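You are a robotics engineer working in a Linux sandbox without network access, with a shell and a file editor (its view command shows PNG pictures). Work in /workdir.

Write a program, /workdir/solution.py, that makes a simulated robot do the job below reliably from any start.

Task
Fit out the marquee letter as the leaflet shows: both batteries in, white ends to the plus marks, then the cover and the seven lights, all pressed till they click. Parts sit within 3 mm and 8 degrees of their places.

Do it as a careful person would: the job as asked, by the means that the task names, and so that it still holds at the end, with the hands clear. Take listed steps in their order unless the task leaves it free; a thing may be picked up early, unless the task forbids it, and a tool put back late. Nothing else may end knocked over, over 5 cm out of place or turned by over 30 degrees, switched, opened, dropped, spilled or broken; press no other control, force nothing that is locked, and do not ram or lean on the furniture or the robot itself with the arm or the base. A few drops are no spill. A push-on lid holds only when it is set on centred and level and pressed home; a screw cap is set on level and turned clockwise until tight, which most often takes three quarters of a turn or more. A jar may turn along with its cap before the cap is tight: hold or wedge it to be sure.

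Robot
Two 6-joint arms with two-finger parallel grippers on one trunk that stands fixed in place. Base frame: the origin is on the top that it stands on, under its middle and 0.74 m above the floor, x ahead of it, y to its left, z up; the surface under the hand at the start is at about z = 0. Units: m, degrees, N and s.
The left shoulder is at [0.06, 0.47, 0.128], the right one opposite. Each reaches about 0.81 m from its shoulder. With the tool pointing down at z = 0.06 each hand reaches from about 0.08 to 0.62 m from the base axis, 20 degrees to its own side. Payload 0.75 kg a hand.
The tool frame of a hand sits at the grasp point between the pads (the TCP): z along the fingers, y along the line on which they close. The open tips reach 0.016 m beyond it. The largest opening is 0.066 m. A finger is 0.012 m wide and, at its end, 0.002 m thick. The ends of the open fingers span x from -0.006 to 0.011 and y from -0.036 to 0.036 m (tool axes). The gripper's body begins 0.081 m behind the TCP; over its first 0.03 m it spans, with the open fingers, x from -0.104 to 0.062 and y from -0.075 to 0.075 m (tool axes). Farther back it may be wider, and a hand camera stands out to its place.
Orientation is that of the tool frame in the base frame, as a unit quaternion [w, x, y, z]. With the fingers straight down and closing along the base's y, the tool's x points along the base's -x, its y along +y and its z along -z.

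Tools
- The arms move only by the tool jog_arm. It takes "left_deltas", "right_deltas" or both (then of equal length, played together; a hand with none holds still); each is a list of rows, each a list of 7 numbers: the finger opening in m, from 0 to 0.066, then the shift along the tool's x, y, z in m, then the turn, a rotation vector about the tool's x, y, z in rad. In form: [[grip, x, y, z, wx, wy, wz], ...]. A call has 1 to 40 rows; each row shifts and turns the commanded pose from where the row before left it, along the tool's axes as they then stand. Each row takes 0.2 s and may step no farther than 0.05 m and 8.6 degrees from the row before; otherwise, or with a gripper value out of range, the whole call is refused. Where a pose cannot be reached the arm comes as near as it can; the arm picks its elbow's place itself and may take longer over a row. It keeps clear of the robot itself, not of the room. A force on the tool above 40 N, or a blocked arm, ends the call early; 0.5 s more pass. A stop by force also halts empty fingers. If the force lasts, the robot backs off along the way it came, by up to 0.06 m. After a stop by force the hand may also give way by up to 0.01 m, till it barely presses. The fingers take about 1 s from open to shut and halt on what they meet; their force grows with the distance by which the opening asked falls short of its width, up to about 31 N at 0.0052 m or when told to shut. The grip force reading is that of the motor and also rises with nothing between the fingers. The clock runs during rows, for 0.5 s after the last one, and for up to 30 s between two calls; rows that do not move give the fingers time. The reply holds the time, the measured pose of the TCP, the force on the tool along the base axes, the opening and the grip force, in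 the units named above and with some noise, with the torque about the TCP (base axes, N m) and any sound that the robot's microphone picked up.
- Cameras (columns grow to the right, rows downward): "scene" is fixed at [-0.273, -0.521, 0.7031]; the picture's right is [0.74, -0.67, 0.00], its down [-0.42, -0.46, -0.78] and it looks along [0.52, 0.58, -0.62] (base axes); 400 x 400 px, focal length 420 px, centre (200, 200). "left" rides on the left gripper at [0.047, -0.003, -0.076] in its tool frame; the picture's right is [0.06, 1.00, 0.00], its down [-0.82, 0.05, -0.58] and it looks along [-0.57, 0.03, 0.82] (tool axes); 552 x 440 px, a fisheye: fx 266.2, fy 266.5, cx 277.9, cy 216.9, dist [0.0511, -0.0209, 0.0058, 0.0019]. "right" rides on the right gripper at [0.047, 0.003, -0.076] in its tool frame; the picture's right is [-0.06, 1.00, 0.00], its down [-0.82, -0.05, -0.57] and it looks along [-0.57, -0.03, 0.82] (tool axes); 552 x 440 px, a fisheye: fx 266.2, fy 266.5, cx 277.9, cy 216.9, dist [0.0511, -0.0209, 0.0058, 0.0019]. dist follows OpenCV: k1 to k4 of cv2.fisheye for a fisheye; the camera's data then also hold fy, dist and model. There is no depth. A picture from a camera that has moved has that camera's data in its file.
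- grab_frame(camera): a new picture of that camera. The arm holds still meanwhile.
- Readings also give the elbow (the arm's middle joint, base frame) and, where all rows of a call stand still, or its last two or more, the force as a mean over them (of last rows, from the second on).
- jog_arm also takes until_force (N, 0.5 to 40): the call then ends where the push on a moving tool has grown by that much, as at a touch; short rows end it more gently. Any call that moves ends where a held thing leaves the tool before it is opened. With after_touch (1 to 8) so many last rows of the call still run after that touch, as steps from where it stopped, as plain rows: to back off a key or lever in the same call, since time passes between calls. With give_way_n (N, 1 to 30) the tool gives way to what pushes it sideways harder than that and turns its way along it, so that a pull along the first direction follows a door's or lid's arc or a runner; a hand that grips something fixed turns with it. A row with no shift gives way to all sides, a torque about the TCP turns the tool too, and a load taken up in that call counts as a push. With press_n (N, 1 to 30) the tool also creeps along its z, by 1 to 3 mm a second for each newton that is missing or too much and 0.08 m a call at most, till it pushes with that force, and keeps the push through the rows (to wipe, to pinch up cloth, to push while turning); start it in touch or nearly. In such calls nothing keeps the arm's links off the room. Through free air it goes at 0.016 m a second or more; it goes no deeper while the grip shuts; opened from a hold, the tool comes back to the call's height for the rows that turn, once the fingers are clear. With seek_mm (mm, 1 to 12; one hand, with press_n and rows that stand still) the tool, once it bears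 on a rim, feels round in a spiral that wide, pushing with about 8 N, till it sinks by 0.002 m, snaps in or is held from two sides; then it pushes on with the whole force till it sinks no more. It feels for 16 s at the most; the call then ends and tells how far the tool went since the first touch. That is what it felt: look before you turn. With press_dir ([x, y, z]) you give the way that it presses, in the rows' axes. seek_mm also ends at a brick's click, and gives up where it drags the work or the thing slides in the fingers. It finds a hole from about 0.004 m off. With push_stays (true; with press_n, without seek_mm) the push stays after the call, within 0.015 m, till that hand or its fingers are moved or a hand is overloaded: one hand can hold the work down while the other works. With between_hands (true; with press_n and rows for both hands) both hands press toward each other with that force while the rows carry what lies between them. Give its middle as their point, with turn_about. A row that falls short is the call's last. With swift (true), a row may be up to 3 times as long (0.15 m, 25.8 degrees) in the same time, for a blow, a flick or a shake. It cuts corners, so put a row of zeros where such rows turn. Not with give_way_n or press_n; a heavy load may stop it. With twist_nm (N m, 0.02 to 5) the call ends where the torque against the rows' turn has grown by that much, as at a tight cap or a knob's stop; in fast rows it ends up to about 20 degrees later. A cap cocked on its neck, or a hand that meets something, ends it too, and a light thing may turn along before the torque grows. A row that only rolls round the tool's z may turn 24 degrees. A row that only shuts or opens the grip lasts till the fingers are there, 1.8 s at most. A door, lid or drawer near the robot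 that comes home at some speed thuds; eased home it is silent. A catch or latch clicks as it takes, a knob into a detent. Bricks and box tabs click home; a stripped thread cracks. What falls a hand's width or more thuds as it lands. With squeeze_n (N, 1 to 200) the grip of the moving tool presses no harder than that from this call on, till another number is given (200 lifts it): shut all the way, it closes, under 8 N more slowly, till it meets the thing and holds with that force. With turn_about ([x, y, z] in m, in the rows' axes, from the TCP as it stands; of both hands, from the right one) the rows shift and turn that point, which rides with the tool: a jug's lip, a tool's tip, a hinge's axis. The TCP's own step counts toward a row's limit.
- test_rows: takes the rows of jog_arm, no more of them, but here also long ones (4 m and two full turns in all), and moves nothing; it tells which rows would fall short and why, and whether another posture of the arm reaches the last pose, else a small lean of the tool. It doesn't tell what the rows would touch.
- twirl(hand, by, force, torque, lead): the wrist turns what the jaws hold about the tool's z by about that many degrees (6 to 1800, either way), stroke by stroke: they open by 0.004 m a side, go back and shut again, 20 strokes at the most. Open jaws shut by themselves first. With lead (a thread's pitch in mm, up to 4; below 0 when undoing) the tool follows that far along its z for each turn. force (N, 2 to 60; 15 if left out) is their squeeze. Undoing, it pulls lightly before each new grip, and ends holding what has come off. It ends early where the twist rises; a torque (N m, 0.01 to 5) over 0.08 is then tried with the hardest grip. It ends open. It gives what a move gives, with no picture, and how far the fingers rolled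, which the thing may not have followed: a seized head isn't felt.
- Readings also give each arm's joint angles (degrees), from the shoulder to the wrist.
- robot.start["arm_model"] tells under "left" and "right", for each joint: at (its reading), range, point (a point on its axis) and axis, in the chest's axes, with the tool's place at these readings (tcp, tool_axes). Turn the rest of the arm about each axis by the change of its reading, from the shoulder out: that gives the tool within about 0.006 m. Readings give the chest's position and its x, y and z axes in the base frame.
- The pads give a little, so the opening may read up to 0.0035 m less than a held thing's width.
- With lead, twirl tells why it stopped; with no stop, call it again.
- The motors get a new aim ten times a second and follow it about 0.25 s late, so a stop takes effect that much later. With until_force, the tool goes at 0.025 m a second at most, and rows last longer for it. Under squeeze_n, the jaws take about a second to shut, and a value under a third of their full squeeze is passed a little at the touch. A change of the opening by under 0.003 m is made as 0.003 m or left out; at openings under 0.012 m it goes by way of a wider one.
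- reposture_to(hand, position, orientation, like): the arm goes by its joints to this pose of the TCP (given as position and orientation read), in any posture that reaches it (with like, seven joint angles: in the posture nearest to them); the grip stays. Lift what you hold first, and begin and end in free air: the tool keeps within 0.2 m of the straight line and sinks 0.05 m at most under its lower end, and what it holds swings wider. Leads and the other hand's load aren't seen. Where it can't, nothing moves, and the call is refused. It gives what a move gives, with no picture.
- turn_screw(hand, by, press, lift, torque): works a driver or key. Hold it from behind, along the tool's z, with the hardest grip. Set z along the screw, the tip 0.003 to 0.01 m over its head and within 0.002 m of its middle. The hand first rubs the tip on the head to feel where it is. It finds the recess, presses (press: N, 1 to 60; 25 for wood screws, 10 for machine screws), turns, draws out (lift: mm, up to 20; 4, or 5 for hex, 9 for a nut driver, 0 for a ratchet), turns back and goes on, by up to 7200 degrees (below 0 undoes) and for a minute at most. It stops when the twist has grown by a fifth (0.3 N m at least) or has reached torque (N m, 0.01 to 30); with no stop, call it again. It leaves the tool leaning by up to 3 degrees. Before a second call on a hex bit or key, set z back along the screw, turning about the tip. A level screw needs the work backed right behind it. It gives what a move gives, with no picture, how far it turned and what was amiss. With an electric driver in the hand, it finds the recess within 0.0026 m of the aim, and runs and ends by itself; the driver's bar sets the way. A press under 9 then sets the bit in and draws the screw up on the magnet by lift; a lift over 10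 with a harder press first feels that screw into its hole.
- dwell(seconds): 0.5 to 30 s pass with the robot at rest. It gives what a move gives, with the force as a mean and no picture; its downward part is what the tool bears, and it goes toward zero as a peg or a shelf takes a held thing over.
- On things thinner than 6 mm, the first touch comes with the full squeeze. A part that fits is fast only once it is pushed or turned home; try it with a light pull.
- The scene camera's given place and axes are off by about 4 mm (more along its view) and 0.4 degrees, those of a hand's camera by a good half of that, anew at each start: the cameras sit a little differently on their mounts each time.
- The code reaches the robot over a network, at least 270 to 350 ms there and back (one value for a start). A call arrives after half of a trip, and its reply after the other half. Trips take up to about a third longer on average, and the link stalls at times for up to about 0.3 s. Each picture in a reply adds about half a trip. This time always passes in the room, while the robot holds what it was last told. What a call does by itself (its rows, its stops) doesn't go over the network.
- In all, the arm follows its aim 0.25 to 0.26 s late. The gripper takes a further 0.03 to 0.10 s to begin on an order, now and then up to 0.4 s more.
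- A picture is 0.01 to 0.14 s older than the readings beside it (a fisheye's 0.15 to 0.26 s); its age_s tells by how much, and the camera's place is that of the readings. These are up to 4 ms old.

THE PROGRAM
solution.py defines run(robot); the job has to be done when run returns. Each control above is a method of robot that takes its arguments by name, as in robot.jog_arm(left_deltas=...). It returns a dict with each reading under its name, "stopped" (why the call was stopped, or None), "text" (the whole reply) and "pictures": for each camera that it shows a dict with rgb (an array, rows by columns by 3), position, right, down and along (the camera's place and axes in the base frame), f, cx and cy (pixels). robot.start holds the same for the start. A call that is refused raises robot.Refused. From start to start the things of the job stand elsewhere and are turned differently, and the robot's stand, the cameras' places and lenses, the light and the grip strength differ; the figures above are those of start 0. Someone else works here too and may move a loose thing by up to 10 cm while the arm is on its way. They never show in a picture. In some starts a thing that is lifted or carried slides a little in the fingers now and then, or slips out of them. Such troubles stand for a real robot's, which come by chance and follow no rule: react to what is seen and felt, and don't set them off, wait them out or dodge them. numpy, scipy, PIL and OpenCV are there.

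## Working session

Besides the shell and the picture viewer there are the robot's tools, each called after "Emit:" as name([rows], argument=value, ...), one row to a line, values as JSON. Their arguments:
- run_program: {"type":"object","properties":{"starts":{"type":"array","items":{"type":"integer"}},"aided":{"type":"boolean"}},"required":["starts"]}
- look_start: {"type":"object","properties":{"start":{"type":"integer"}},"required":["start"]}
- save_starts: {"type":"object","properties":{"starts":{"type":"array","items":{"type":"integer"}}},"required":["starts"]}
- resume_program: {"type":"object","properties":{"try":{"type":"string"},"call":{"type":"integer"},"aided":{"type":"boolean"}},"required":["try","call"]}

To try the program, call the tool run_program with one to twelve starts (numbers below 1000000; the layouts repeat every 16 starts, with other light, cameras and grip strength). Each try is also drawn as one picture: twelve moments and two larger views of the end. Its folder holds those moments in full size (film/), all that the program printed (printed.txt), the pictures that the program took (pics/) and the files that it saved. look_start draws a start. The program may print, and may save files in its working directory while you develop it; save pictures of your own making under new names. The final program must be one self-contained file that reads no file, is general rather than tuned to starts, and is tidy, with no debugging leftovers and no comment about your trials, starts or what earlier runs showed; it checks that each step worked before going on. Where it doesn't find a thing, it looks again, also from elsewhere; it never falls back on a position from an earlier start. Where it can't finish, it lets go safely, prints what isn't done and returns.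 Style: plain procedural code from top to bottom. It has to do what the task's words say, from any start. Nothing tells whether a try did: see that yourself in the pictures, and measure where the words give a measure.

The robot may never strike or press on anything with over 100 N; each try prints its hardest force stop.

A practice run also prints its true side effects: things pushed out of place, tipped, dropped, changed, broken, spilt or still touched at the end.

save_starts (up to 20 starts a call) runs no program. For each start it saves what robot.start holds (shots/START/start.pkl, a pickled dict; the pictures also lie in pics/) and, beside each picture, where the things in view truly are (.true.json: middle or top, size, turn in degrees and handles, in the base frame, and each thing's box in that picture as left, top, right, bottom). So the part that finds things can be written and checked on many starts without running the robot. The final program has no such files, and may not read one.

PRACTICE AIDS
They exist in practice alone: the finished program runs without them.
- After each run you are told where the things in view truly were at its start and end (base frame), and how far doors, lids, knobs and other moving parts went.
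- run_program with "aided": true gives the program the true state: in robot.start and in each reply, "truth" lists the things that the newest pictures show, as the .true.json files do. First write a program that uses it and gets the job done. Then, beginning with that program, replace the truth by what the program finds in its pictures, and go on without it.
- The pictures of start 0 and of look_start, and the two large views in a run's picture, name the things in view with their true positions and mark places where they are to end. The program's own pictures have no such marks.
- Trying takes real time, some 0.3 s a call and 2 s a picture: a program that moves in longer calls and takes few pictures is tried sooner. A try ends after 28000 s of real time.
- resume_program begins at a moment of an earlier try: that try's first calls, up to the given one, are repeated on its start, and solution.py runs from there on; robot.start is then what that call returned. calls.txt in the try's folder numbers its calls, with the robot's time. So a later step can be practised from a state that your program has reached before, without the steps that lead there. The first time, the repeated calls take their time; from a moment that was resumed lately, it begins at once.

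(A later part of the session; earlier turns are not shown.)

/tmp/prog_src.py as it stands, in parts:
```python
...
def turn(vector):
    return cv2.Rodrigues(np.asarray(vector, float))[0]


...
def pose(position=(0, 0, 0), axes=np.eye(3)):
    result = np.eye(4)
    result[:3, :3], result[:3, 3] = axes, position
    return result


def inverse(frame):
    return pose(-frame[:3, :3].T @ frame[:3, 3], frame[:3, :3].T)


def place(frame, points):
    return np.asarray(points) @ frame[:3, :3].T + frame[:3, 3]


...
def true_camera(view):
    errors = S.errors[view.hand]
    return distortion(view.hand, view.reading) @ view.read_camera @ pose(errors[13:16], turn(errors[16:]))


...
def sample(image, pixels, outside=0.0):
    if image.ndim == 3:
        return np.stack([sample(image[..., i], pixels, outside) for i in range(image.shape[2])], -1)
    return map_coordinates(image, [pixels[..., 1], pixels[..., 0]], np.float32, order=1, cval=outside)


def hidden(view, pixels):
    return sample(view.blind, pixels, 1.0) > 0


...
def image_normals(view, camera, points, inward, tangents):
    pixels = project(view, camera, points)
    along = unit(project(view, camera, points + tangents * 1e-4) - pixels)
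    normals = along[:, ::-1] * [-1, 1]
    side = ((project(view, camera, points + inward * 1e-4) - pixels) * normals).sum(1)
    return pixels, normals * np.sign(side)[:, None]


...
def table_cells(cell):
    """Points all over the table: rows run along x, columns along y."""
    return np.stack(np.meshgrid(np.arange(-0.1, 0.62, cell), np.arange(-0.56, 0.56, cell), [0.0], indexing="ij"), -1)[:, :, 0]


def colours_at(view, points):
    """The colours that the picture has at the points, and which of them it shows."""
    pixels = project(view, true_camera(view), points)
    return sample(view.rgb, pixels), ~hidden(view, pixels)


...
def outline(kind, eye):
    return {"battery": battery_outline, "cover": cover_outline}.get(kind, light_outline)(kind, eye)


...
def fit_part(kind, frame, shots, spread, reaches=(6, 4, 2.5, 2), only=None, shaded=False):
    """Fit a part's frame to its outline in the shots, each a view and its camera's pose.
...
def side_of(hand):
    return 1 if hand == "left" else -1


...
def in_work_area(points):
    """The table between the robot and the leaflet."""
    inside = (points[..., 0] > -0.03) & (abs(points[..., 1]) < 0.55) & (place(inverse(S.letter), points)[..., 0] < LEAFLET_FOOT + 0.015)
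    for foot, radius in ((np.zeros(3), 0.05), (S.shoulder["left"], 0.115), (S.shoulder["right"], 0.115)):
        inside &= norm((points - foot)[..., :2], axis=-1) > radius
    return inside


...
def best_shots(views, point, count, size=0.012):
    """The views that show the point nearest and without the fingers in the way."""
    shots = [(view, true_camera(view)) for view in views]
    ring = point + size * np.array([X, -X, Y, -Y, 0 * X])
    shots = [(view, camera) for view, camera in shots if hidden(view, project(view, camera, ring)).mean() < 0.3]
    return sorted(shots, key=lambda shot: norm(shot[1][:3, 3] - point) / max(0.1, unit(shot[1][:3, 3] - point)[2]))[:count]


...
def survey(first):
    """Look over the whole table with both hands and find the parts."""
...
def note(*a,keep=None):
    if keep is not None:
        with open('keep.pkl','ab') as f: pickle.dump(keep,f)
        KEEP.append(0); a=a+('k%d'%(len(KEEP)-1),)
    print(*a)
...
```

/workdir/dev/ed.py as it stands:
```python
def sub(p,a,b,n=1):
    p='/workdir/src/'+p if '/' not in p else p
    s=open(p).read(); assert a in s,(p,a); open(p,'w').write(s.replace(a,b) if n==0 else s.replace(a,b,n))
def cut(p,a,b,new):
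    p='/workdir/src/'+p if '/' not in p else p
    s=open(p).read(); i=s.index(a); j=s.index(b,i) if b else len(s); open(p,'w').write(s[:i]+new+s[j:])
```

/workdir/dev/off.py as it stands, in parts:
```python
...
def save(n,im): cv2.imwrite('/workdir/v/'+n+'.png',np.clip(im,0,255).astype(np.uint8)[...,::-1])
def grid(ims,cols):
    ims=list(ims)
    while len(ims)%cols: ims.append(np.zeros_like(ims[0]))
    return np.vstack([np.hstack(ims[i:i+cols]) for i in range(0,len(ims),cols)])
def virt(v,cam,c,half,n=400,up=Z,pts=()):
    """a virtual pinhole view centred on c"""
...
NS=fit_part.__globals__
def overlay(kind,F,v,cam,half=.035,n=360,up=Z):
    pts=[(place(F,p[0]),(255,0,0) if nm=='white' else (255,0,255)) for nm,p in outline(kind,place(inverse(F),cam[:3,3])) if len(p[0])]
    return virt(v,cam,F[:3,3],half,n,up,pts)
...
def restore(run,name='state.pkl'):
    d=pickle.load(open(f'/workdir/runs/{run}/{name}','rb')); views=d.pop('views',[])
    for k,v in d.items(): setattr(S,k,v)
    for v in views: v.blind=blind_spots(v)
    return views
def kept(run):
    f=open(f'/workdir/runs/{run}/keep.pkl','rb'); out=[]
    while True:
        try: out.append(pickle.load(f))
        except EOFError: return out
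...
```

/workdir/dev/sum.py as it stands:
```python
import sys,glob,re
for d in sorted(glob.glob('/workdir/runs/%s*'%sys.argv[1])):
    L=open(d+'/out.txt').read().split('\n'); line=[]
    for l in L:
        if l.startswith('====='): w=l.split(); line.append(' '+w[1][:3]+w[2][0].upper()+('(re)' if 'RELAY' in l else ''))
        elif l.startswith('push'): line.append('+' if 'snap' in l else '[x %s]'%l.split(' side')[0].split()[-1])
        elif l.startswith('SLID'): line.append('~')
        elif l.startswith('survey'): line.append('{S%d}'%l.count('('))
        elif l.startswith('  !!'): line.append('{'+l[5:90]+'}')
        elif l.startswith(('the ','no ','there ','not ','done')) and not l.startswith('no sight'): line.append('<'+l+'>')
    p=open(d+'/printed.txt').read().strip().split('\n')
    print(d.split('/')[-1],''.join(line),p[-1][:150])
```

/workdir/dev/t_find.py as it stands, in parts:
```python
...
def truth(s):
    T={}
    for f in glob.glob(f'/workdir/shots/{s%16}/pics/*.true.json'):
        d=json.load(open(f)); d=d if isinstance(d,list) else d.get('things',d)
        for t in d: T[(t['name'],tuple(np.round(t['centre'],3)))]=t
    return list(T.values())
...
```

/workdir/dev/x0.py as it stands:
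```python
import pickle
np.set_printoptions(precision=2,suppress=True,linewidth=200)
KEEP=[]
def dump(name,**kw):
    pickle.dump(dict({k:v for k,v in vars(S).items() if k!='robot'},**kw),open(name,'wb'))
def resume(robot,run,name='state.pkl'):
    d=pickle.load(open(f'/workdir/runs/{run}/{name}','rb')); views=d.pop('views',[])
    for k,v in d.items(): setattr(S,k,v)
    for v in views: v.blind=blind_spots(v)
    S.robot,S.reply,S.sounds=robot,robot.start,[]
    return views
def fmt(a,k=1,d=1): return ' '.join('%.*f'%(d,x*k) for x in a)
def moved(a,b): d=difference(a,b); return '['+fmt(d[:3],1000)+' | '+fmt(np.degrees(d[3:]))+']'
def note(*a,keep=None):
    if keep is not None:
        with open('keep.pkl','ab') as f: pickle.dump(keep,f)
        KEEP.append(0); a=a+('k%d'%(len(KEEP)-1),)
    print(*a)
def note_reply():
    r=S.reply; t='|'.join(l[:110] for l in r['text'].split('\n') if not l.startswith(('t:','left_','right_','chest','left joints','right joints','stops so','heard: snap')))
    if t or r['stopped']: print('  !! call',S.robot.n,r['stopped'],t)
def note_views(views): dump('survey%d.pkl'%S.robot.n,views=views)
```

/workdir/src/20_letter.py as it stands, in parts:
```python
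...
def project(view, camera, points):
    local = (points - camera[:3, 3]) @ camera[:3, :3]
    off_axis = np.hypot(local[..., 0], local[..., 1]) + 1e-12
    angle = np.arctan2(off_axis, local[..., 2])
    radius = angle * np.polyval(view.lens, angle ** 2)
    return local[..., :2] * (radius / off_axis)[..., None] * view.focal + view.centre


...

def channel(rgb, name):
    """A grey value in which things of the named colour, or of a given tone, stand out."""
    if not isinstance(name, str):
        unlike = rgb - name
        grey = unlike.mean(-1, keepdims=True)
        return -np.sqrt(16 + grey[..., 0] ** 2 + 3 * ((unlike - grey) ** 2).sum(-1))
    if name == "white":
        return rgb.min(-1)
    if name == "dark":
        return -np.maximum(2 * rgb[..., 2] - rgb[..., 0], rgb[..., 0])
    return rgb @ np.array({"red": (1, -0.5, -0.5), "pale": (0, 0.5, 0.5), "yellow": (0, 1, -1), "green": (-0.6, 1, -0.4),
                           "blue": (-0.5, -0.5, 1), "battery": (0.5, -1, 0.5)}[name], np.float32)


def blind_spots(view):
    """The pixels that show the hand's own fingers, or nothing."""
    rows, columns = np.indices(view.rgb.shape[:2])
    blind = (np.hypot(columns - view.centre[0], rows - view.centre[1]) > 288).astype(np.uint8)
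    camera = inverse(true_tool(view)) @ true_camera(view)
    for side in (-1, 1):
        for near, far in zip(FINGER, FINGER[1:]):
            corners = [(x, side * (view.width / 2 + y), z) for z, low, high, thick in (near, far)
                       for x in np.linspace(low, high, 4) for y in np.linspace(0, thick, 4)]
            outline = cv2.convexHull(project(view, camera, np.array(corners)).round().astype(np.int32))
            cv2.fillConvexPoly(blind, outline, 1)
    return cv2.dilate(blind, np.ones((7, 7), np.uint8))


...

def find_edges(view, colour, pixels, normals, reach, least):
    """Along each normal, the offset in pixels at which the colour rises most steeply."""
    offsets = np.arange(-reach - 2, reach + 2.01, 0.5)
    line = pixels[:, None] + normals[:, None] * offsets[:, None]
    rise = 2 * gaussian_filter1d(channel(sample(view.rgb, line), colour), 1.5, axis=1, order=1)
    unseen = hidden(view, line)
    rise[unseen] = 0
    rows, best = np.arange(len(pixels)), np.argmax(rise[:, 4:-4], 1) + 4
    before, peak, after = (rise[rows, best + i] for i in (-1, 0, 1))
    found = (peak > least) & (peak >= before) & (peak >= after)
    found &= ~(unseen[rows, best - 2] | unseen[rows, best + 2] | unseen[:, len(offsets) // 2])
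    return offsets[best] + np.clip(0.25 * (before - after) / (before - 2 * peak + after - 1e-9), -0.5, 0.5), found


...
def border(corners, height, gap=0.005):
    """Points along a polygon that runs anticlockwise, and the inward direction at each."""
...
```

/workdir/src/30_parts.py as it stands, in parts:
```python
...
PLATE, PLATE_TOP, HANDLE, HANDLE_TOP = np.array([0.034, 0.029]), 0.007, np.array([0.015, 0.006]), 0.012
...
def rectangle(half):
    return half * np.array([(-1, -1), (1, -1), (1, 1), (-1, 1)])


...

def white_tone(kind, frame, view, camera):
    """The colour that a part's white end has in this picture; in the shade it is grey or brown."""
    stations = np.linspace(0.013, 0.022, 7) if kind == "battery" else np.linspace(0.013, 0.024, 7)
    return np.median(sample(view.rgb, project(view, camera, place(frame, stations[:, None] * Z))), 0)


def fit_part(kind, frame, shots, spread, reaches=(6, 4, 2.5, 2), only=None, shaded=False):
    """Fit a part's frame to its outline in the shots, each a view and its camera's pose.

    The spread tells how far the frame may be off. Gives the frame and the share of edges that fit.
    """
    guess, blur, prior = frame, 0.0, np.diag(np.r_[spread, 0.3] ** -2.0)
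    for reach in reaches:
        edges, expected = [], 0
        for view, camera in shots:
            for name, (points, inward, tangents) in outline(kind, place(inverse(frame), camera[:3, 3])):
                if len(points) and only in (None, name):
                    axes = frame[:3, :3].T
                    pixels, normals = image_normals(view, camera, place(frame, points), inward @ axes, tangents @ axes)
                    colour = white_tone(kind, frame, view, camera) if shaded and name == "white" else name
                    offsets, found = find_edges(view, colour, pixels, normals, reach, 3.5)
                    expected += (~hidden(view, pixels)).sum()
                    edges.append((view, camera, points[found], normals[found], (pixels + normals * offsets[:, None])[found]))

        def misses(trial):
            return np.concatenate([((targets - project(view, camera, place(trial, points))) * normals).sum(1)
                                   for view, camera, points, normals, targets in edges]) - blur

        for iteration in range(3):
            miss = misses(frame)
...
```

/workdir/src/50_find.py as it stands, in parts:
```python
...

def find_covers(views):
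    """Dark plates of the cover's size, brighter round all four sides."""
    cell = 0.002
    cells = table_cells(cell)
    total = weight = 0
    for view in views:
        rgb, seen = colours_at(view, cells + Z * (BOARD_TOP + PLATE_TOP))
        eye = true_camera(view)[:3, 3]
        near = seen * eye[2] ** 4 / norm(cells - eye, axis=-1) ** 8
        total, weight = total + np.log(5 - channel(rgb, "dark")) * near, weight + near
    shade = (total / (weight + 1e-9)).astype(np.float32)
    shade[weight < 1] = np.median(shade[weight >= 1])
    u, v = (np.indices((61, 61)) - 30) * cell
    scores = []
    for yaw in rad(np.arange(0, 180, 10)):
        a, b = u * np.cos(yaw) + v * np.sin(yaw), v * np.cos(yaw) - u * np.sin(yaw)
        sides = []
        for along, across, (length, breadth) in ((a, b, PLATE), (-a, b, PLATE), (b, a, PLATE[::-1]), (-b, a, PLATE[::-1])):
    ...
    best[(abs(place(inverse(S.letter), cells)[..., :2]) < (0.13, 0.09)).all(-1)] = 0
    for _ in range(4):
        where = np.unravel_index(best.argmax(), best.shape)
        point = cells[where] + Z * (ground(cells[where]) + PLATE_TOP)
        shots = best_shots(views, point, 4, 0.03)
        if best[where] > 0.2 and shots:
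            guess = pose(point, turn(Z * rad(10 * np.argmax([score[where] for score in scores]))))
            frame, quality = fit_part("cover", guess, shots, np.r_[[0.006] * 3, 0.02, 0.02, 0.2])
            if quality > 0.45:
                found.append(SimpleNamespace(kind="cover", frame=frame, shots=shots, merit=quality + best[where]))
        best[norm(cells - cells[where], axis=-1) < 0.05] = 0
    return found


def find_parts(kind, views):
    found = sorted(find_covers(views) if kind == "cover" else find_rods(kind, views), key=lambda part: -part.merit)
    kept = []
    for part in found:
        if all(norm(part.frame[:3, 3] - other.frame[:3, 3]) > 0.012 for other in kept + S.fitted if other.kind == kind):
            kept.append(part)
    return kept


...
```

View /workdir/runs/019_start34/film.png

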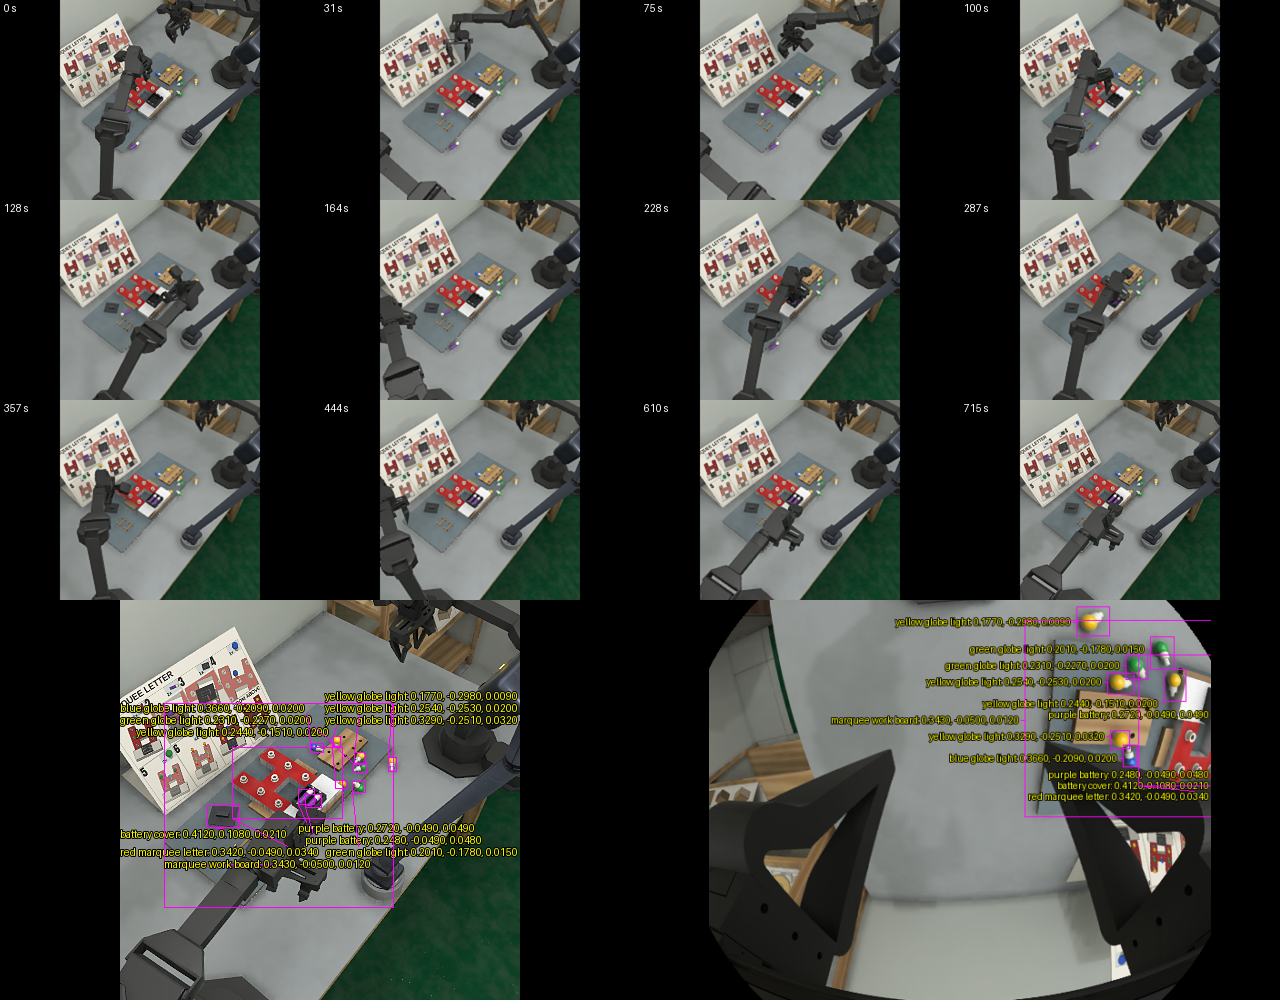

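```bash
cd /workdir; python dev/sum.py 019; cat dev/harness.py; grep -n "cover" runs/019_start34/out.txt | head -12 | cut -c1-400
```

```text
019_start32 {S10} batL+ batL+ covL[x 2.0:29]+ bluR+ greR[x 9.1:14][x 8.8:12]~[x 8.8:12]+ greR+ yelR[x 9.3:12]+ yelR[x 9.8:13]+ yelR+ yelR[x 8.5:16][x 9.5:12][x 9.5:10]+ 
019_start34 {S9} batL+ batL+<no cover part is to be seen>{S8} covL<the cover part is not where it was seen>{S8} covL<the cover part is not where it was seen>{S8} covL<the cover part is not where it was seen>{S8} covL<the cover part is not where it was seen>{S8} covL<the cover part is not where it was seen>{S8} covL<the cover part is not where it was seen>{S8} covL<the cover part is not where it was seen>{S8} prog.Trouble: the cover part would not go in
019_start35 {S10} batL~+ batL(re)<the fingers missed the battery part>{S9} batL+ covL+ bluR(re) bluR+ greR+ greR(re) greR+ yelR+ yelR+ yelR+ yelR(re) yelR+ 
019_start36 {S10} batL+ batL+ covL+ bluR+ greR+ greR(re) greR+ yelR+ yelR~~+ yelR(re) yelR+ yelR(re) yelR[x 10.0:14]+ 
019_start39 {S10} batL+ batL+ covL[x 2.5:30]~~[x 2.6:31]~~[x 1.6:32]+ bluR+ greR{call 322 None right hand out of reach, approached as far as the arm can: row 1 (row 1}{call 323 None right hand out of reach, approached as far as the arm can: row 1 (row 1}{call 324 None right hand out of reach, approached as far as the arm can: row 1 (row 1}{call 325 None right hand out of reach, approached as far as the arm can: row 1 (row 1}{call 326 None right hand out of reach, approached as far as the arm can: row 1 (row 1}{call 327 None right hand out of reach, approached as far as the arm can: row 1 (row 1}{call 328 None right hand out of reach, approached as far as the arm can: row 1 (row 1}{call 329 None right hand out of reach, approached as far as the arm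 can: row 1 (row 1}{call 330 None right hand out of reach, approached as far as the arm can: row 1 (row 1}{call 331 None right hand out of reach, approached as far as the arm can: row 1 (row 1}<the fingers did not get round the green part>{S6} greR[x 9.3:13]+ greR(re) greL[x 9.6:12]+ yelR+ yelR+ yelR+ yelR(re)~ yelL+ 
019_start44 {S11} batL+ batR+ covL<the cover part is not where it was seen>{S8} covL+ bluR~+ greR+ greR(re)~<the green part did not stay where it was laid>{S5} greL+ yelR+ yelR+ yelR~+ yelR<the fingers did not get round the yellow part>{S1} yelR[x 8.5:17][x 8.2:15][x 8.4:11][x 8.3:13] yelR+ 
"""Development harness: logs every call, or replays a log."""
import pickle, glob, time, sys, builtins, os, gzip
import numpy as np
def load(extra='', files=None):
    src=''.join(open(f).read() for f in (files or sorted(glob.glob('/workdir/src/[0-9]*.py'))))+'\n'+extra
    open('prog_src.py','w').write(src)
    ns={'__name__':'prog'}; exec(compile(src,os.path.abspath('prog_src.py'),'exec'),ns); return ns
class Logger:
    def __init__(s,robot):
        s._r=robot; s.start=robot.start; s.Refused=robot.Refused; s._f=open('log.pkl','wb'); s.n=0; s.truth=robot.start.get('truth'); s._w(('start',{},robot.start))
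    def _w(s,e): pickle.dump(e,s._f); s._f.flush()
    def __getattr__(s,name):
        def call(**kw):
            r=getattr(s._r,name)(**kw); s.n+=1; s._w((name,kw,r))
            if r.get('truth'): s.truth=r['truth']
            return r
        return call
def entries(run):
    f=open(glob.glob(f'/workdir/runs/{run}/log.pkl')[0],'rb'); out=[]
    while True:
        try: out.append(pickle.load(f))
        except EOFError: return out
class End(Exception): pass
class Replay:
    class Refused(Exception): pass
    def __init__(s,run): s.e=entries(run); s.start=s.e[0][2]; s.n=0; s.truth=s.start.get('truth')
    def __getattr__(s,name):
        def call(**kw):
            s.n+=1
            if s.n>=len(s.e) or s.e[s.n][0]!=name: raise End(f'call {s.n}: {name}')
            r=s.e[s.n][2]
            if r.get('truth'): s.truth=r['truth']
            return r
        return call
26:no cover part is to be seen
28:===== cover left cost 0.3 direct call 156
30:the cover part is not where it was seen
32:===== cover left cost 0.3 direct call 180
34:the cover part is not where it was seen
36:===== cover left cost 0.3 direct call 204
38:the cover part is not where it was seen
40:===== cover left cost 0.3 direct call 228
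42:the cover part is not where it was seen
44:===== cover left cost 0.3 direct call 252
46:the cover part is not where it was seen
48:===== cover left cost 0.3 direct call 276
```

```bash
cd /workdir; grep -n "survey\|refit" runs/019_start34/out.txt | cut -c1-330 | head -12; cat > /tmp/c.py <<'E'
import sys; sys.path.insert(0,'/workdir/dev')
from off import *
views=restore('019_start34','survey60.pkl')
c=np.array([.412,.108,.018]); ims=[]
for v,cam in best_shots(views,c,8,.03): ims.append(virt(v,cam,c,.07,300))
K=kept('019_start34')
for i,k in enumerate(K):
    if k[2]=='cover' and len(ims)<12: ims.append(overlay('cover',k[3],k[0],k[1],.07,300))
save('a',grid(ims,4))
E
python /tmp/c.py
```

```text
1:survey [('bat', '343 84 19'), ('bat', '195 186 10'), ('blu', '378 -208 22'), ('gre', '231 -235 22'), ('gre', '198 -181 11'), ('yel', '258 -262 23'), ('yel', '333 -253 41'), ('yel', '185 -306 12'), ('yel', '240 -155 23')]
3:refit 0.83 [-0.0 -0.1 -0.4 | 1.1 -0.5 -0.0] k0
15:refit 0.88 [0.2 0.7 -0.8 | -0.8 0.2 0.1] k4
27:survey [('cov', '418 105 17'), ('blu', '378 -208 23'), ('gre', '231 -235 22'), ('gre', '199 -181 12'), ('yel', '333 -253 41'), ('yel', '258 -262 23'), ('yel', '185 -306 12'), ('yel', '240 -155 22')]
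29:refit 0.38 [-0.7 0.9 2.4 | -0.4 1.4 0.2] k8
31:survey [('cov', '418 106 17'), ('blu', '377 -208 23'), ('gre', '231 -236 23'), ('gre', '198 -181 13'), ('yel', '333 -253 41'), ('yel', '258 -262 23'), ('yel', '185 -306 12'), ('yel', '240 -155 22')]
33:refit 0.37 [0.0 0.9 2.0 | -1.8 3.2 1.0] k9
35:survey [('cov', '418 106 17'), ('blu', '378 -208 23'), ('gre', '231 -236 23'), ('gre', '198 -181 13'), ('yel', '333 -253 41'), ('yel', '258 -262 23'), ('yel', '185 -306 12'), ('yel', '240 -155 22')]
37:refit 0.39 [-0.7 0.7 1.1 | -0.1 3.1 0.2] k10
39:survey [('cov', '418 106 17'), ('blu', '377 -208 23'), ('gre', '231 -235 22'), ('gre', '198 -181 12'), ('yel', '333 -253 41'), ('yel', '185 -306 12'), ('yel', '258 -262 23'), ('yel', '240 -155 22')]
41:refit 0.32 [-1.3 0.8 0.8 | -0.4 1.7 -0.0] k11
43:survey [('cov', '418 106 17'), ('blu', '377 -209 23'), ('gre', '231 -235 22'), ('gre', '198 -181 12'), ('yel', '333 -253 42'), ('yel', '258 -262 22'), ('yel', '185 -306 11'), ('yel', '240 -155 23')]
```

View /workdir/v/a.png

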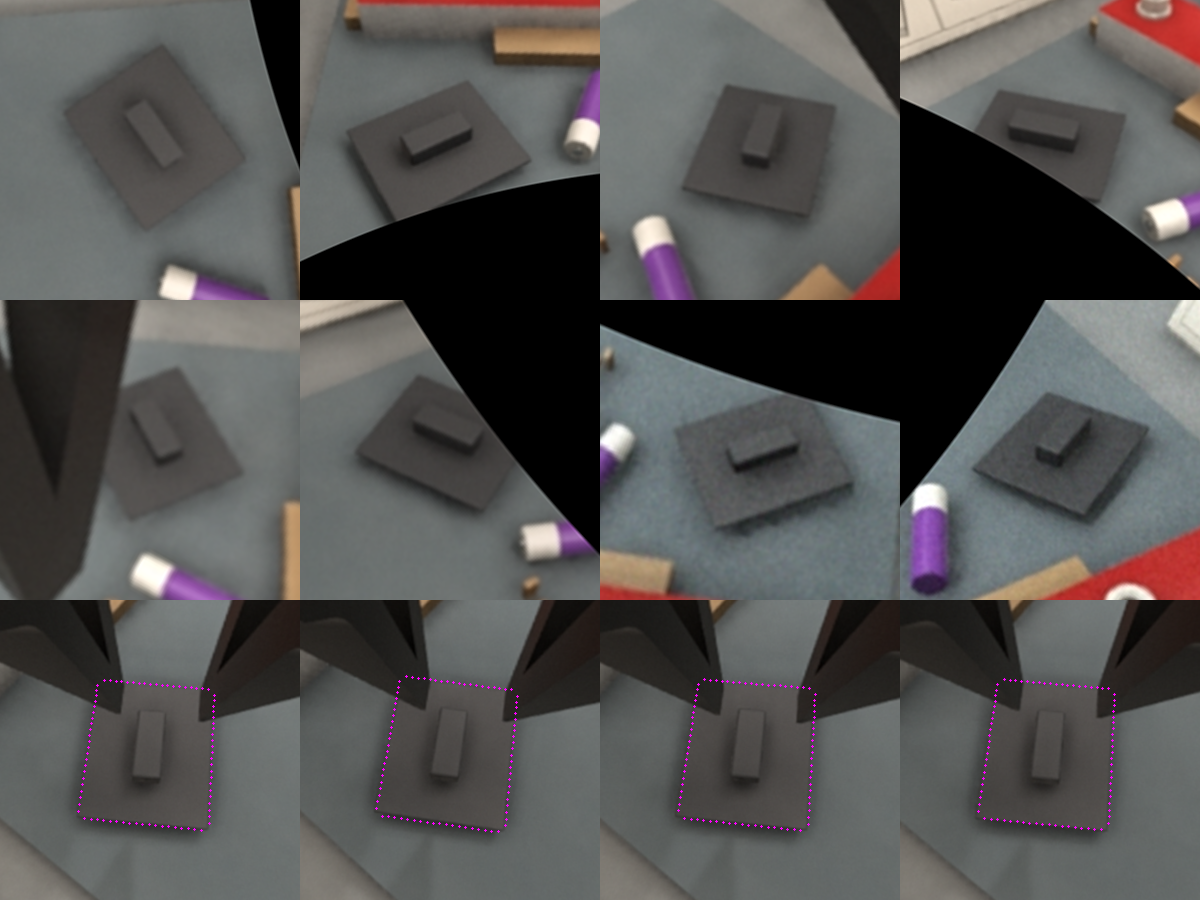

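```bash
cd /workdir; cat > /tmp/c.py <<'E'
import sys; sys.path.insert(0,'/workdir/dev')
from off import *
import glob
for run in ('019_start34','019_start44','019_start32','019_start35','019_start36','019_start39'):
    restore(run); K=kept(run)
    k=[k for k in K if k[2]=='cover'][0]; v,cam,_,F=k[:4]
    (nm,(p,inw,t)),=outline('cover',place(inverse(F),cam[:3,3]))
    u,n=image_normals(v,cam,place(F,p),inw@F[:3,:3].T,t@F[:3,:3].T)
    print(run)
    for side in ((0,1,0),(1,0,0)):
        m=(inw@np.array(side)>.9)&~hidden(v,u)
        if m.sum()<3: continue
        line=u[m][:,None]+n[m][:,None]*np.arange(-8,7,2)[:,None]
        print('  ',' | '.join(fmt(c,1,0) for c in np.median(sample(v.rgb,line),0)), 'noise %.1f'%np.std(np.diff(sample(v.rgb,line)[:,-1,0])))
E
python /tmp/c.py
```

```text
019_start34
   84 87 86 | 79 82 82 | 75 78 77 | 72 74 73 | 68 68 66 | 80 77 74 | 80 77 74 | 80 77 74 noise 1.5
   103 108 107 | 99 104 103 | 96 100 99 | 94 98 97 | 91 92 91 | 92 90 88 | 95 91 88 | 95 91 88 noise 1.6
019_start44
   93 106 113 | 93 106 112 | 94 106 113 | 93 105 113 | 93 105 113 | 92 105 113 | 93 105 112 | 92 105 112 noise 1.3
   97 110 118 | 97 111 118 | 97 109 117 | 97 110 117 | 97 110 117 | 97 110 117 | 97 110 118 | 98 111 119 noise 1.6
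019_start32
   85 95 101 | 73 82 87 | 67 74 79 | 63 69 73 | 59 64 68 | 68 71 75 | 75 76 80 | 74 76 80 noise 1.6
   98 109 116 | 94 105 113 | 89 99 107 | 89 99 106 | 81 87 93 | 83 86 90 | 83 85 89 | 82 84 88 noise 1.4
019_start35
   87 99 106 | 80 91 99 | 74 84 91 | 68 76 82 | 64 69 74 | 68 71 77 | 68 71 76 | 68 72 75 noise 2.6
   94 106 113 | 90 102 108 | 86 97 104 | 83 93 99 | 70 76 82 | 65 69 73 | 65 68 73 | 64 68 72 noise 1.9
019_start36
   100 112 116 | 93 105 108 | 87 99 101 | 83 94 97 | 74 81 84 | 74 79 81 | 75 79 80 | 75 79 80 noise 3.7
   99 113 116 | 93 105 108 | 89 100 103 | 86 96 99 | 75 81 82 | 71 74 76 | 72 75 76 | 71 74 76 noise 2.3
019_start39
   75 81 81 | 68 72 73 | 63 68 69 | 60 64 65 | 55 59 59 | 59 60 60 | 61 61 61 | 60 60 61 noise 0.9
   89 96 98 | 86 93 95 | 84 90 92 | 83 89 91 | 71 74 75 | 68 68 68 | 70 69 69 | 69 69 68 noise 0.8
```

```bash
cd /workdir; cp -r src /tmp/src_before; cat > /tmp/e.py <<'E'
import sys; sys.path.insert(0,'/workdir/dev')
from ed import *
cut('20_letter.py','def channel(rgb, name):','def blind_spots','''def channel(rgb, name, tone=None):
    """A grey value in which things of the named colour stand out; white and dark may be given as a tone."""
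    if name == "dark":
        ratios = np.log((rgb + 8) / (tone + 8))
        brighter = ratios.mean(-1, keepdims=True)
        return -70 * np.sqrt(0.003 + np.maximum(brighter[..., 0], 0) ** 2 + 25 * ((ratios - brighter) ** 2).sum(-1))
    if name == "white" and tone is not None:
        grey = (rgb - tone).mean(-1, keepdims=True)
        return -np.sqrt(16 + grey[..., 0] ** 2 + 3 * ((rgb - tone - grey) ** 2).sum(-1))
    if name == "white":
        return rgb.min(-1)
    return rgb @ np.array({"red": (1, -0.5, -0.5), "pale": (0, 0.5, 0.5), "yellow": (0, 1, -1), "green": (-0.6, 1, -0.4),
                           "blue": (-0.5, -0.5, 1), "battery": (0.5, -1, 0.5)}[name], np.float32)


''')
sub('20_letter.py','def find_edges(view, colour, pixels, normals, reach, least):','def find_edges(view, colour, pixels, normals, reach, least, tone=None):')
sub('20_letter.py','''    rise = 2 * gaussian_filter1d(channel(sample(view.rgb, line), colour), 1.5, axis=1, order=1)
''','''    beside = (-3, -1.5, 0, 1.5, 3) if colour == "dark" else (0,)
    rgb = np.mean([sample(view.rgb, line + normals[:, None, ::-1] * [-step, step]) for step in beside], 0)
    rise = 2 * gaussian_filter1d(channel(rgb, colour, tone), 1.5, axis=1, order=1)
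''')
cut('30_parts.py','def white_tone(','def fit_part','''def tone_of(kind, frame, view, camera):
    """The colour that the cover, or another part's white end, has in this picture."""
    if kind == "cover":
        pixels = project(view, camera, place(frame, border(rectangle(PLATE - 0.009), 0.0)[0]))
    else:
        pixels = project(view, camera, place(frame, np.linspace(0.013, 0.022 if kind == "battery" else 0.024, 7)[:, None] * Z))
    shown = ~hidden(view, pixels)
    return np.median(sample(view.rgb, pixels[shown] if shown.any() else pixels), 0)


''')
sub('30_parts.py','''                    colour = white_tone(kind, frame, view, camera) if shaded and name == "white" else name
                    offsets, found = find_edges(view, colour, pixels, normals, reach, 3.5)
''','''                    offsets, found = find_edges(view, name, pixels, normals, reach, 3.5, tone)
''')
sub('30_parts.py','''        for view, camera in shots:
            for name,''','''        for view, camera in shots:
            tone = tone_of(kind, frame, view, camera) if shaded or kind == "cover" else None
            for name,''')
sub('50_find.py','np.log(5 - channel(rgb, "dark")) * near','np.log(5 + np.maximum(2 * rgb[..., 2] - rgb[..., 0], rgb[..., 0])) * near')
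sub('50_find.py','''            if quality > 0.45:
                found.append(SimpleNamespace(kind="cover"''','''            note('cover?', fmt(frame[:3, 3], 1000, 0), '%.2f %.2f' % (best[where], quality))  #dev
            if quality > 0.45:
                found.append(SimpleNamespace(kind="cover"''')
E
python /tmp/e.py; cat > dev/t_cover.py <<'E'
import sys; sys.path.insert(0,'/workdir/dev')
from off import *
from t_find import truth
import glob
L=[('010_start%d'%s,'state.pkl') for s in (0,1,3,4,6)]+[('011_start%d'%s,'state.pkl') for s in (7,8,9,10,11,12,13,14,15,18,21)]
L+=[(f.split('/')[-2],f.split('/')[-1]) for f in sorted(glob.glob('/workdir/runs/019*/survey[56]?.pkl'))]+[('019_start34','survey156.pkl')]
for run,name in L:
    views=restore(run,name); out=[]; NS['note']=lambda *a,**k: out.append(a[1:])
    T=[t for t in truth(int(run.split('start')[1])) if 'cover' in t['name']]
    find_covers(views)
    print(run,' '.join(('*' if T and norm(np.array(a.split(),float)[:2]/1000-T[0]['centre'][:2])<.02 else '')+b+';' for a,b in out))
E
python dev/t_cover.py
```

```text
010_start0 *0.50 0.94; 0.33 0.09; 0.28 0.16; 0.28 0.07;
010_start1 *0.50 0.93; 0.37 0.11; 0.31 0.16; 0.29 0.08;
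010_start3 *0.52 0.98; 0.34 0.26; 0.29 0.23; 0.29 0.15;
010_start4 *0.50 0.96; 0.34 0.21; 0.34 0.19; 0.33 0.09;
010_start6 *0.48 0.96; 0.33 0.21; 0.32 0.08; 0.31 0.10;
011_start7 *0.44 0.99; 0.42 0.15; 0.39 0.25; 0.39 0.11;
011_start8 *0.38 0.95; 0.32 0.10; 0.31 0.07; 0.31 0.30;
011_start9 *0.40 0.92; 0.35 0.21; 0.35 0.09; 0.33 0.25;
011_start10 *0.51 0.99; 0.35 0.20; 0.34 0.08; 0.31 0.08;
011_start11 *0.51 0.98; 0.38 0.10; 0.36 0.11; 0.31 0.09;
011_start12 *0.48 0.92; 0.44 0.11; 0.35 0.12; 0.31 0.28;
011_start13 *0.53 0.98; 0.32 0.17; 0.31 0.13; 0.29 0.17;
011_start14 *0.45 0.95; 0.36 0.38; 0.35 0.31; 0.31 0.15;
011_start15 *0.55 0.95; 0.32 0.15; 0.27 0.26; 0.25 0.23;
011_start18 *0.45 0.95; 0.34 0.10; 0.33 0.25; 0.32 0.15;
011_start21 *0.50 0.96; 0.31 0.10; 0.31 0.10; 0.27 0.28;
019_start32 *0.52 0.98; 0.34 0.20; 0.33 0.09; 0.30 0.23;
019_start34 *0.35 0.26; 0.35 0.08; 0.33 0.14; 0.30 0.11;
019_start35 *0.54 0.94; 0.44 0.23; 0.31 0.10; 0.31 0.32;
019_start36 *0.52 0.94; 0.35 0.20; 0.34 0.09; 0.32 0.16;
019_start39 0.45 0.16; 0.45 0.16; *0.43 1.00; 0.39 0.20;
019_start44 *0.53 0.92; 0.40 0.10; 0.36 0.20; 0.35 0.07;
019_start34 *0.54 0.94; 0.40 0.13; 0.39 0.16; 0.35 0.12;
```

```bash
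cd /workdir; cat > /tmp/c.py <<'E'
import sys; sys.path.insert(0,'/workdir/dev')
from off import *
ims=[]
for run,name in (('019_start34','survey60.pkl'),('011_start8','state.pkl')):
    views=restore(run,name)
    cell=.002; cells=table_cells(cell); total=weight=0; tc=0
    for view in views:
        rgb, seen = colours_at(view, cells + Z * (BOARD_TOP + PLATE_TOP))
        eye = true_camera(view)[:3, 3]
        near = seen * eye[2] ** 4 / norm(cells - eye, axis=-1) ** 8
        total=total+rgb*near[...,None]; weight=weight+near
    rgb=total/(weight[...,None]+1e-9)
    c=np.log((rgb[...,2]+8)/(rgb[...,0]+8))
    ims+=[rgb[::-1,::-1]*1.3,np.repeat((128+c*600)[::-1,::-1,None],3,2)]
save('a',grid(ims,2))
E
python /tmp/c.py
```

```text
(no output)
```

View /workdir/v/a.png

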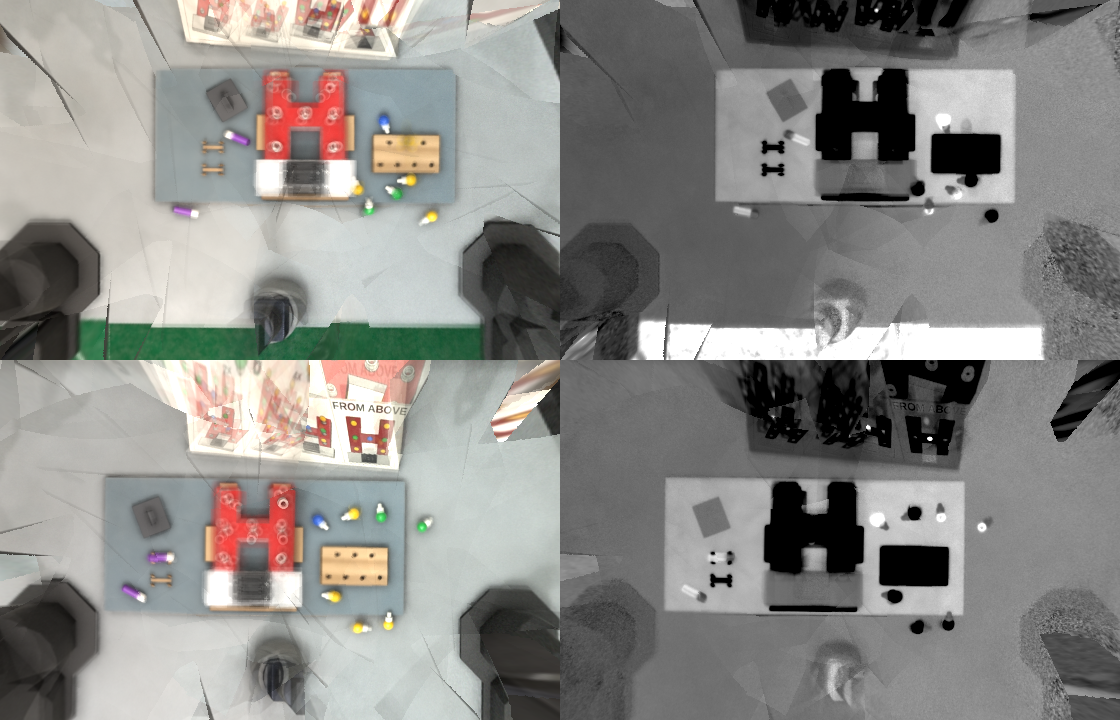

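```bash
cd /workdir; cat > /tmp/c.py <<'E'
import sys; sys.path.insert(0,'/workdir/dev')
from off import *
from t_find import truth
import glob
L=[('010_start%d'%s,'state.pkl') for s in (0,1,3,4,6)]+[('011_start%d'%s,'state.pkl') for s in (7,8,9,10,11,12,13,14,15,18,21)]
L+=[(f.split('/')[-2],f.split('/')[-1]) for f in sorted(glob.glob('/workdir/runs/019*/survey[56]?.pkl'))]+[('019_start34','survey156.pkl')]
for run,name in L:
    views=restore(run,name); T=[t for t in truth(int(run.split('start')[1])) if 'cover' in t['name']][0]
    cells=table_cells(.004); s=''
    for hand in HANDS:
        total=weight=0
        for view in views:
            if view.hand!=hand: continue
            rgb, seen = colours_at(view, cells + Z * (BOARD_TOP + PLATE_TOP)); eye = true_camera(view)[:3, 3]
            near = seen * eye[2] ** 4 / norm(cells - eye, axis=-1) ** 8
            total=total+rgb*near[...,None]; weight=weight+near
        rgb=total/(weight[...,None]+1e-9); ok=(weight>1)&in_work_area(cells)
        tab=np.median(rgb[ok],0); m=norm(cells[...,:2]-T['centre'][:2],axis=-1)<.02
        cov=np.median(rgb[m],0); brd=np.median(rgb[norm(cells-place(S.letter,[.1,.22*side_of(hand),0]),axis=-1)<.02],0)
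        r=np.log((cov+8)/(tab+8)); b=np.log((brd+8)/(tab+8))
        s+=' | tab %s cov %.2f %s brd %.2f %s'%(fmt(tab,1,0),r.mean(),fmt(r-r.mean(),100,0),b.mean(),fmt(b-b.mean(),100,0))
    print(run[9:],'z%.0f t%.0f'%(T['centre'][2]*1000,T.get('tilt',0)),s)
E
python /tmp/c.py
```

```text
0 z21 t0  | tab 158 158 155 cov -0.73 -2 -1 2 brd -0.22 -8 2 6 | tab 147 144 140 cov -0.72 -2 -0 2 brd -0.15 -9 2 7
1 z21 t0  | tab 155 153 147 cov -0.73 -2 -1 2 brd -0.60 -2 -1 3 | tab 152 150 145 cov -0.79 -2 -1 3 brd -0.16 -8 2 6
3 z21 t0  | tab 129 125 122 cov -0.72 -2 -1 3 brd -0.28 -8 1 6 | tab 135 132 125 cov -0.82 -3 -0 3 brd -0.13 -9 2 7
4 z21 t0  | tab 134 131 133 cov -0.57 -3 1 2 brd -0.11 -10 3 6 | tab 166 160 156 cov -0.71 -4 1 3 brd -0.11 -10 3 7
6 z21 t0  | tab 165 158 151 cov -0.76 -2 -0 2 brd -0.24 -8 2 6 | tab 137 137 133 cov -0.77 -3 0 3 brd -0.18 -9 2 7
7 z21 t0  | tab 143 138 132 cov -0.55 -4 -0 4 brd -0.46 -4 0 4 | tab 154 148 145 cov -0.58 -3 1 3 brd -0.10 -9 3 7
8 z21 t0  | tab 140 134 129 cov -0.59 -2 -0 2 brd -0.19 -8 2 6 | tab 137 133 130 cov -0.81 -5 1 4 brd -0.04 -11 3 8
9 z21 t0  | tab 144 142 134 cov -0.57 -3 -0 3 brd -0.19 -9 2 7 | tab 149 155 155 cov -0.79 -2 -0 2 brd -0.20 -8 2 6
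10 z21 t0  | tab 138 142 141 cov -0.74 -2 -0 3 brd -0.65 -3 -0 3 | tab 159 160 160 cov -0.72 -2 -0 3 brd -0.23 -1 5 -4
11 z21 t0  | tab 141 138 136 cov -0.59 -3 0 2 brd -0.15 -9 3 6 | tab 132 129 126 cov -0.72 -4 1 3 brd -0.10 -10 3 7
12 z21 t0  | tab 146 137 135 cov -0.66 -3 1 3 brd -0.17 -9 3 7 | tab 118 113 105 cov -0.70 -5 2 3 brd -0.16 -11 3 8
13 z21 t0  | tab 128 122 124 cov -0.57 -5 2 3 brd -0.20 -11 4 7 | tab 132 133 132 cov -0.71 -3 -1 3 brd -0.16 -11 6 5
14 z21 t0  | tab 132 131 137 cov -0.52 -3 1 2 brd -0.43 -3 1 2 | tab 145 144 144 cov -0.71 -2 -0 2 brd -0.11 -9 2 6
15 z21 t0  | tab 148 145 142 cov -0.62 -2 -0 2 brd -0.22 -8 2 6 | tab 145 146 144 cov -0.67 -2 -0 2 brd -0.19 -8 2 6
18 z21 t0  | tab 152 154 155 cov -0.57 -1 -1 2 brd -0.20 -8 1 6 | tab 125 125 125 cov -0.65 -2 -0 2 brd -0.21 -9 2 7
21 z21 t0  | tab 140 146 146 cov -0.62 -1 -1 2 brd -0.24 -7 1 6 | tab 136 136 134 cov -0.75 -2 -0 2 brd -0.15 -9 2 7
32 z21 t0  | tab 134 135 136 cov -0.69 -3 -1 3 brd -0.19 -9 2 7 | tab 125 128 133 cov -0.71 -2 -0 2 brd -0.09 -8 2 6
34 z21 t0  | tab 152 145 138 cov -0.60 -2 -0 2 brd -0.24 -7 2 6 | tab 144 146 144 cov -0.62 -1 -1 2 brd -0.17 -8 2 6
35 z21 t0  | tab 144 148 151 cov -0.73 -2 -1 3 brd -0.28 -8 2 6 | tab 145 146 143 cov -0.75 -3 -0 3 brd -0.21 -9 2 7
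36 z21 t0  | tab 143 140 140 cov -0.55 -4 2 2 brd -0.09 -10 4 6 | tab 161 168 169 cov -0.64 -1 -0 1 brd -0.10 -8 2 6
39 z21 t0  | tab 142 135 131 cov -0.56 -4 0 4 brd -0.44 -5 0 4 | tab 129 123 120 cov -0.63 -4 0 3 brd -0.15 -9 2 7
44 z21 t0  | tab 141 137 142 cov -0.66 -5 2 3 brd -0.18 -11 4 7 | tab 139 136 135 cov -0.66 -4 0 4 brd -0.12 -11 3 8
34 z21 t0  | tab 156 149 142 cov -0.71 -2 -1 2 brd -0.25 -7 2 6 | tab 137 139 138 cov -0.66 -2 -1 3 brd -0.18 -7 2 6
```

```bash
cd /workdir; cat > /tmp/e.py <<'E'
import sys; sys.path.insert(0,'/workdir/dev')
from ed import *
cut('50_find.py','def find_covers(views):','def find_parts','''def grey_map(views, cells):
    """From 0 to 1, how much each cell has the cover's colour: that of the table, but darker."""
    local = place(inverse(S.letter), cells)
    bare = in_work_area(cells) & ((abs(local[..., 1]) > 0.31) | (local[..., 0] < -0.145))
    total, weight = np.zeros(cells.shape), np.full(cells.shape[:2], 0.01)
    for view in views:
        rgb, seen = colours_at(view, cells)
        eye = true_camera(view)[:3, 3]
        if (seen & bare).any():
            near = seen * eye[2] ** 4 / norm(cells - eye, axis=-1) ** 8
            total, weight = total + 140 * rgb / np.median(rgb[seen & bare], 0) * near[..., None], weight + near
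    likeness = channel(total / weight[..., None], "dark", np.array([72.0, 75.0, 78.0]))
    return (np.clip((likeness + 27) / 13, 0, 1) * (weight > 1)).astype(np.float32)


def find_covers(views):
    """Grey plates of the cover's size on the table, on the board or on the letter."""
    cell, found = 0.002, []
    u, v = (np.indices((61, 61)) - 30) * cell
    for height in (BOARD_TOP + PLATE_TOP, SOCKET_TOP + PLATE_TOP):
        cells = table_cells(cell) + Z * height
        grey, scores = grey_map(views, cells), []
        for yaw in rad(np.arange(0, 180, 6)):
            beyond = np.maximum(abs(u * np.cos(yaw) + v * np.sin(yaw)) - PLATE[0], abs(v * np.cos(yaw) - u * np.sin(yaw)) - PLATE[1])
            inside, outside = beyond < 0, (beyond > 0) & (beyond < 0.008)
            scores.append(cv2.filter2D(grey, -1, (inside / inside.sum() - outside / outside.sum()).astype(np.float32)))
        best = np.max(scores, 0) * in_work_area(cells)
        for _ in range(3):
            where = np.unravel_index(best.argmax(), best.shape)
            shots = best_shots(views, cells[where], 4, 0.03)
            if best[where] > 0.3 and shots:
                frame = pose(cells[where], turn(Z * rad(6 * np.argmax([score[where] for score in scores]))))
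                frame, _ = fit_part("cover", frame, shots, np.r_[0.006, 0.006, 0.012, 0.1, 0.1, 0.2], (12, 8))
                frame, quality = fit_part("cover", frame, shots, np.r_[[0.004] * 3, 0.05, 0.05, 0.1])
                note('cover?', fmt(frame[:3, 3], 1000, 0), '%.2f %.2f' % (best[where], quality))  #dev
                if quality > 0.55:
                    found.append(SimpleNamespace(kind="cover", frame=frame, shots=shots, merit=quality + best[where]))
            best[norm(cells - cells[where], axis=-1) < 0.05] = 0
    return found


''')
E
python /tmp/e.py; time python dev/t_cover.py
```

```text
010_start0 0.60 0.70; 0.57 0.44; *0.34 0.43; *0.46 0.21; 0.40 0.73; 0.33 0.71;
010_start1 0.62 0.40; 0.61 0.50; *0.30 0.42; 0.45 0.27; *0.40 0.11; 0.31 0.36;
010_start3 0.58 0.18; 0.57 0.40; 0.31 0.12; *0.53 0.97; 0.37 0.24;
010_start4 0.65 0.50; *0.34 0.41; 0.34 0.36; *0.51 0.98; 0.49 0.74; 0.36 0.88;
010_start6 0.63 0.34; 0.39 0.36; *0.35 0.98; 0.50 0.21; 0.44 0.24;
011_start7 0.49 0.42; 0.43 0.46; 0.33 0.23; *0.44 0.99; 0.42 0.70; 0.40 0.18;
011_start8 0.55 0.38; 0.45 0.24; 0.39 0.34; *0.48 0.09; 0.48 0.75; 0.45 0.66;
011_start9 0.71 0.44; 0.54 0.77; 0.39 0.28; *0.57 0.26; 0.51 0.65; 0.46 0.72;
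011_start10 0.62 0.48; 0.50 0.28; *0.39 0.58; 0.47 0.29; 0.47 0.74; 0.31 0.41;
011_start11 0.67 0.56; 0.59 0.34; 0.33 0.44; *0.59 0.98; 0.47 0.46;
011_start12 0.65 0.61; 0.55 0.14; 0.40 0.18; 0.50 0.26; 0.46 0.17;
011_start13 0.53 0.49; *0.45 0.21; 0.44 0.29; *0.57 0.91; 0.46 0.75; 0.37 0.88;
011_start14 0.53 0.45; 0.52 0.76; *0.45 0.45; *0.60 0.94; 0.47 0.74; 0.44 0.73;
011_start15 0.65 0.52; 0.43 0.21; 0.41 0.67; 0.54 0.74; 0.46 0.33; *0.39 0.15;
011_start18 0.68 0.73; *0.50 0.36; 0.43 0.33; 0.55 0.75; *0.36 0.19;
011_start21 0.60 0.44; 0.40 0.35; *0.37 0.39; 0.43 0.09; 0.41 0.24; 0.35 0.56;
019_start32 0.61 0.42; 0.52 0.80; *0.40 0.43; *0.49 0.17; 0.46 0.72; 0.42 0.56;
019_start34 0.67 0.52; 0.46 0.30; 0.34 0.44; 0.53 0.75; 0.44 0.10;
019_start35 0.62 0.40; 0.55 0.32; *0.36 0.45; *0.53 0.19; 0.48 0.74; 0.38 0.60;
019_start36 0.65 0.47; 0.45 0.28; 0.30 0.29; *0.50 0.81; 0.47 0.72; 0.37 0.38;
019_start39 0.50 0.48; 0.41 0.46; 0.32 0.35; *0.47 1.00; 0.42 0.74; 0.42 0.52;
019_start44 0.73 0.58; 0.49 0.48; *0.42 0.39; 0.55 0.38; 0.55 0.93; 0.52 0.72;
019_start34 0.36 0.31; 0.36 0.49; 0.30 0.37; 0.38 0.56; 0.34 0.34; 0.32 0.22;
real	1m19.536s
user	1m19.219s
sys	0m0.440s
```

```bash
cd /workdir; cat > /tmp/c.py <<'E'
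import sys; sys.path.insert(0,'/workdir/dev')
from off import *
ims=[]
for run,name in (('019_start34','survey60.pkl'),('011_start12','state.pkl'),('019_start34','survey156.pkl'),('011_start8','state.pkl')):
    views=restore(run,name)
    g=grey_map(views,table_cells(.002)+Z*.018)
    ims+=[np.repeat(g[::-1,::-1,None]*255,3,2)]
save('a',grid(ims,2))
E
python /tmp/c.py
```

```text
(no output)
```

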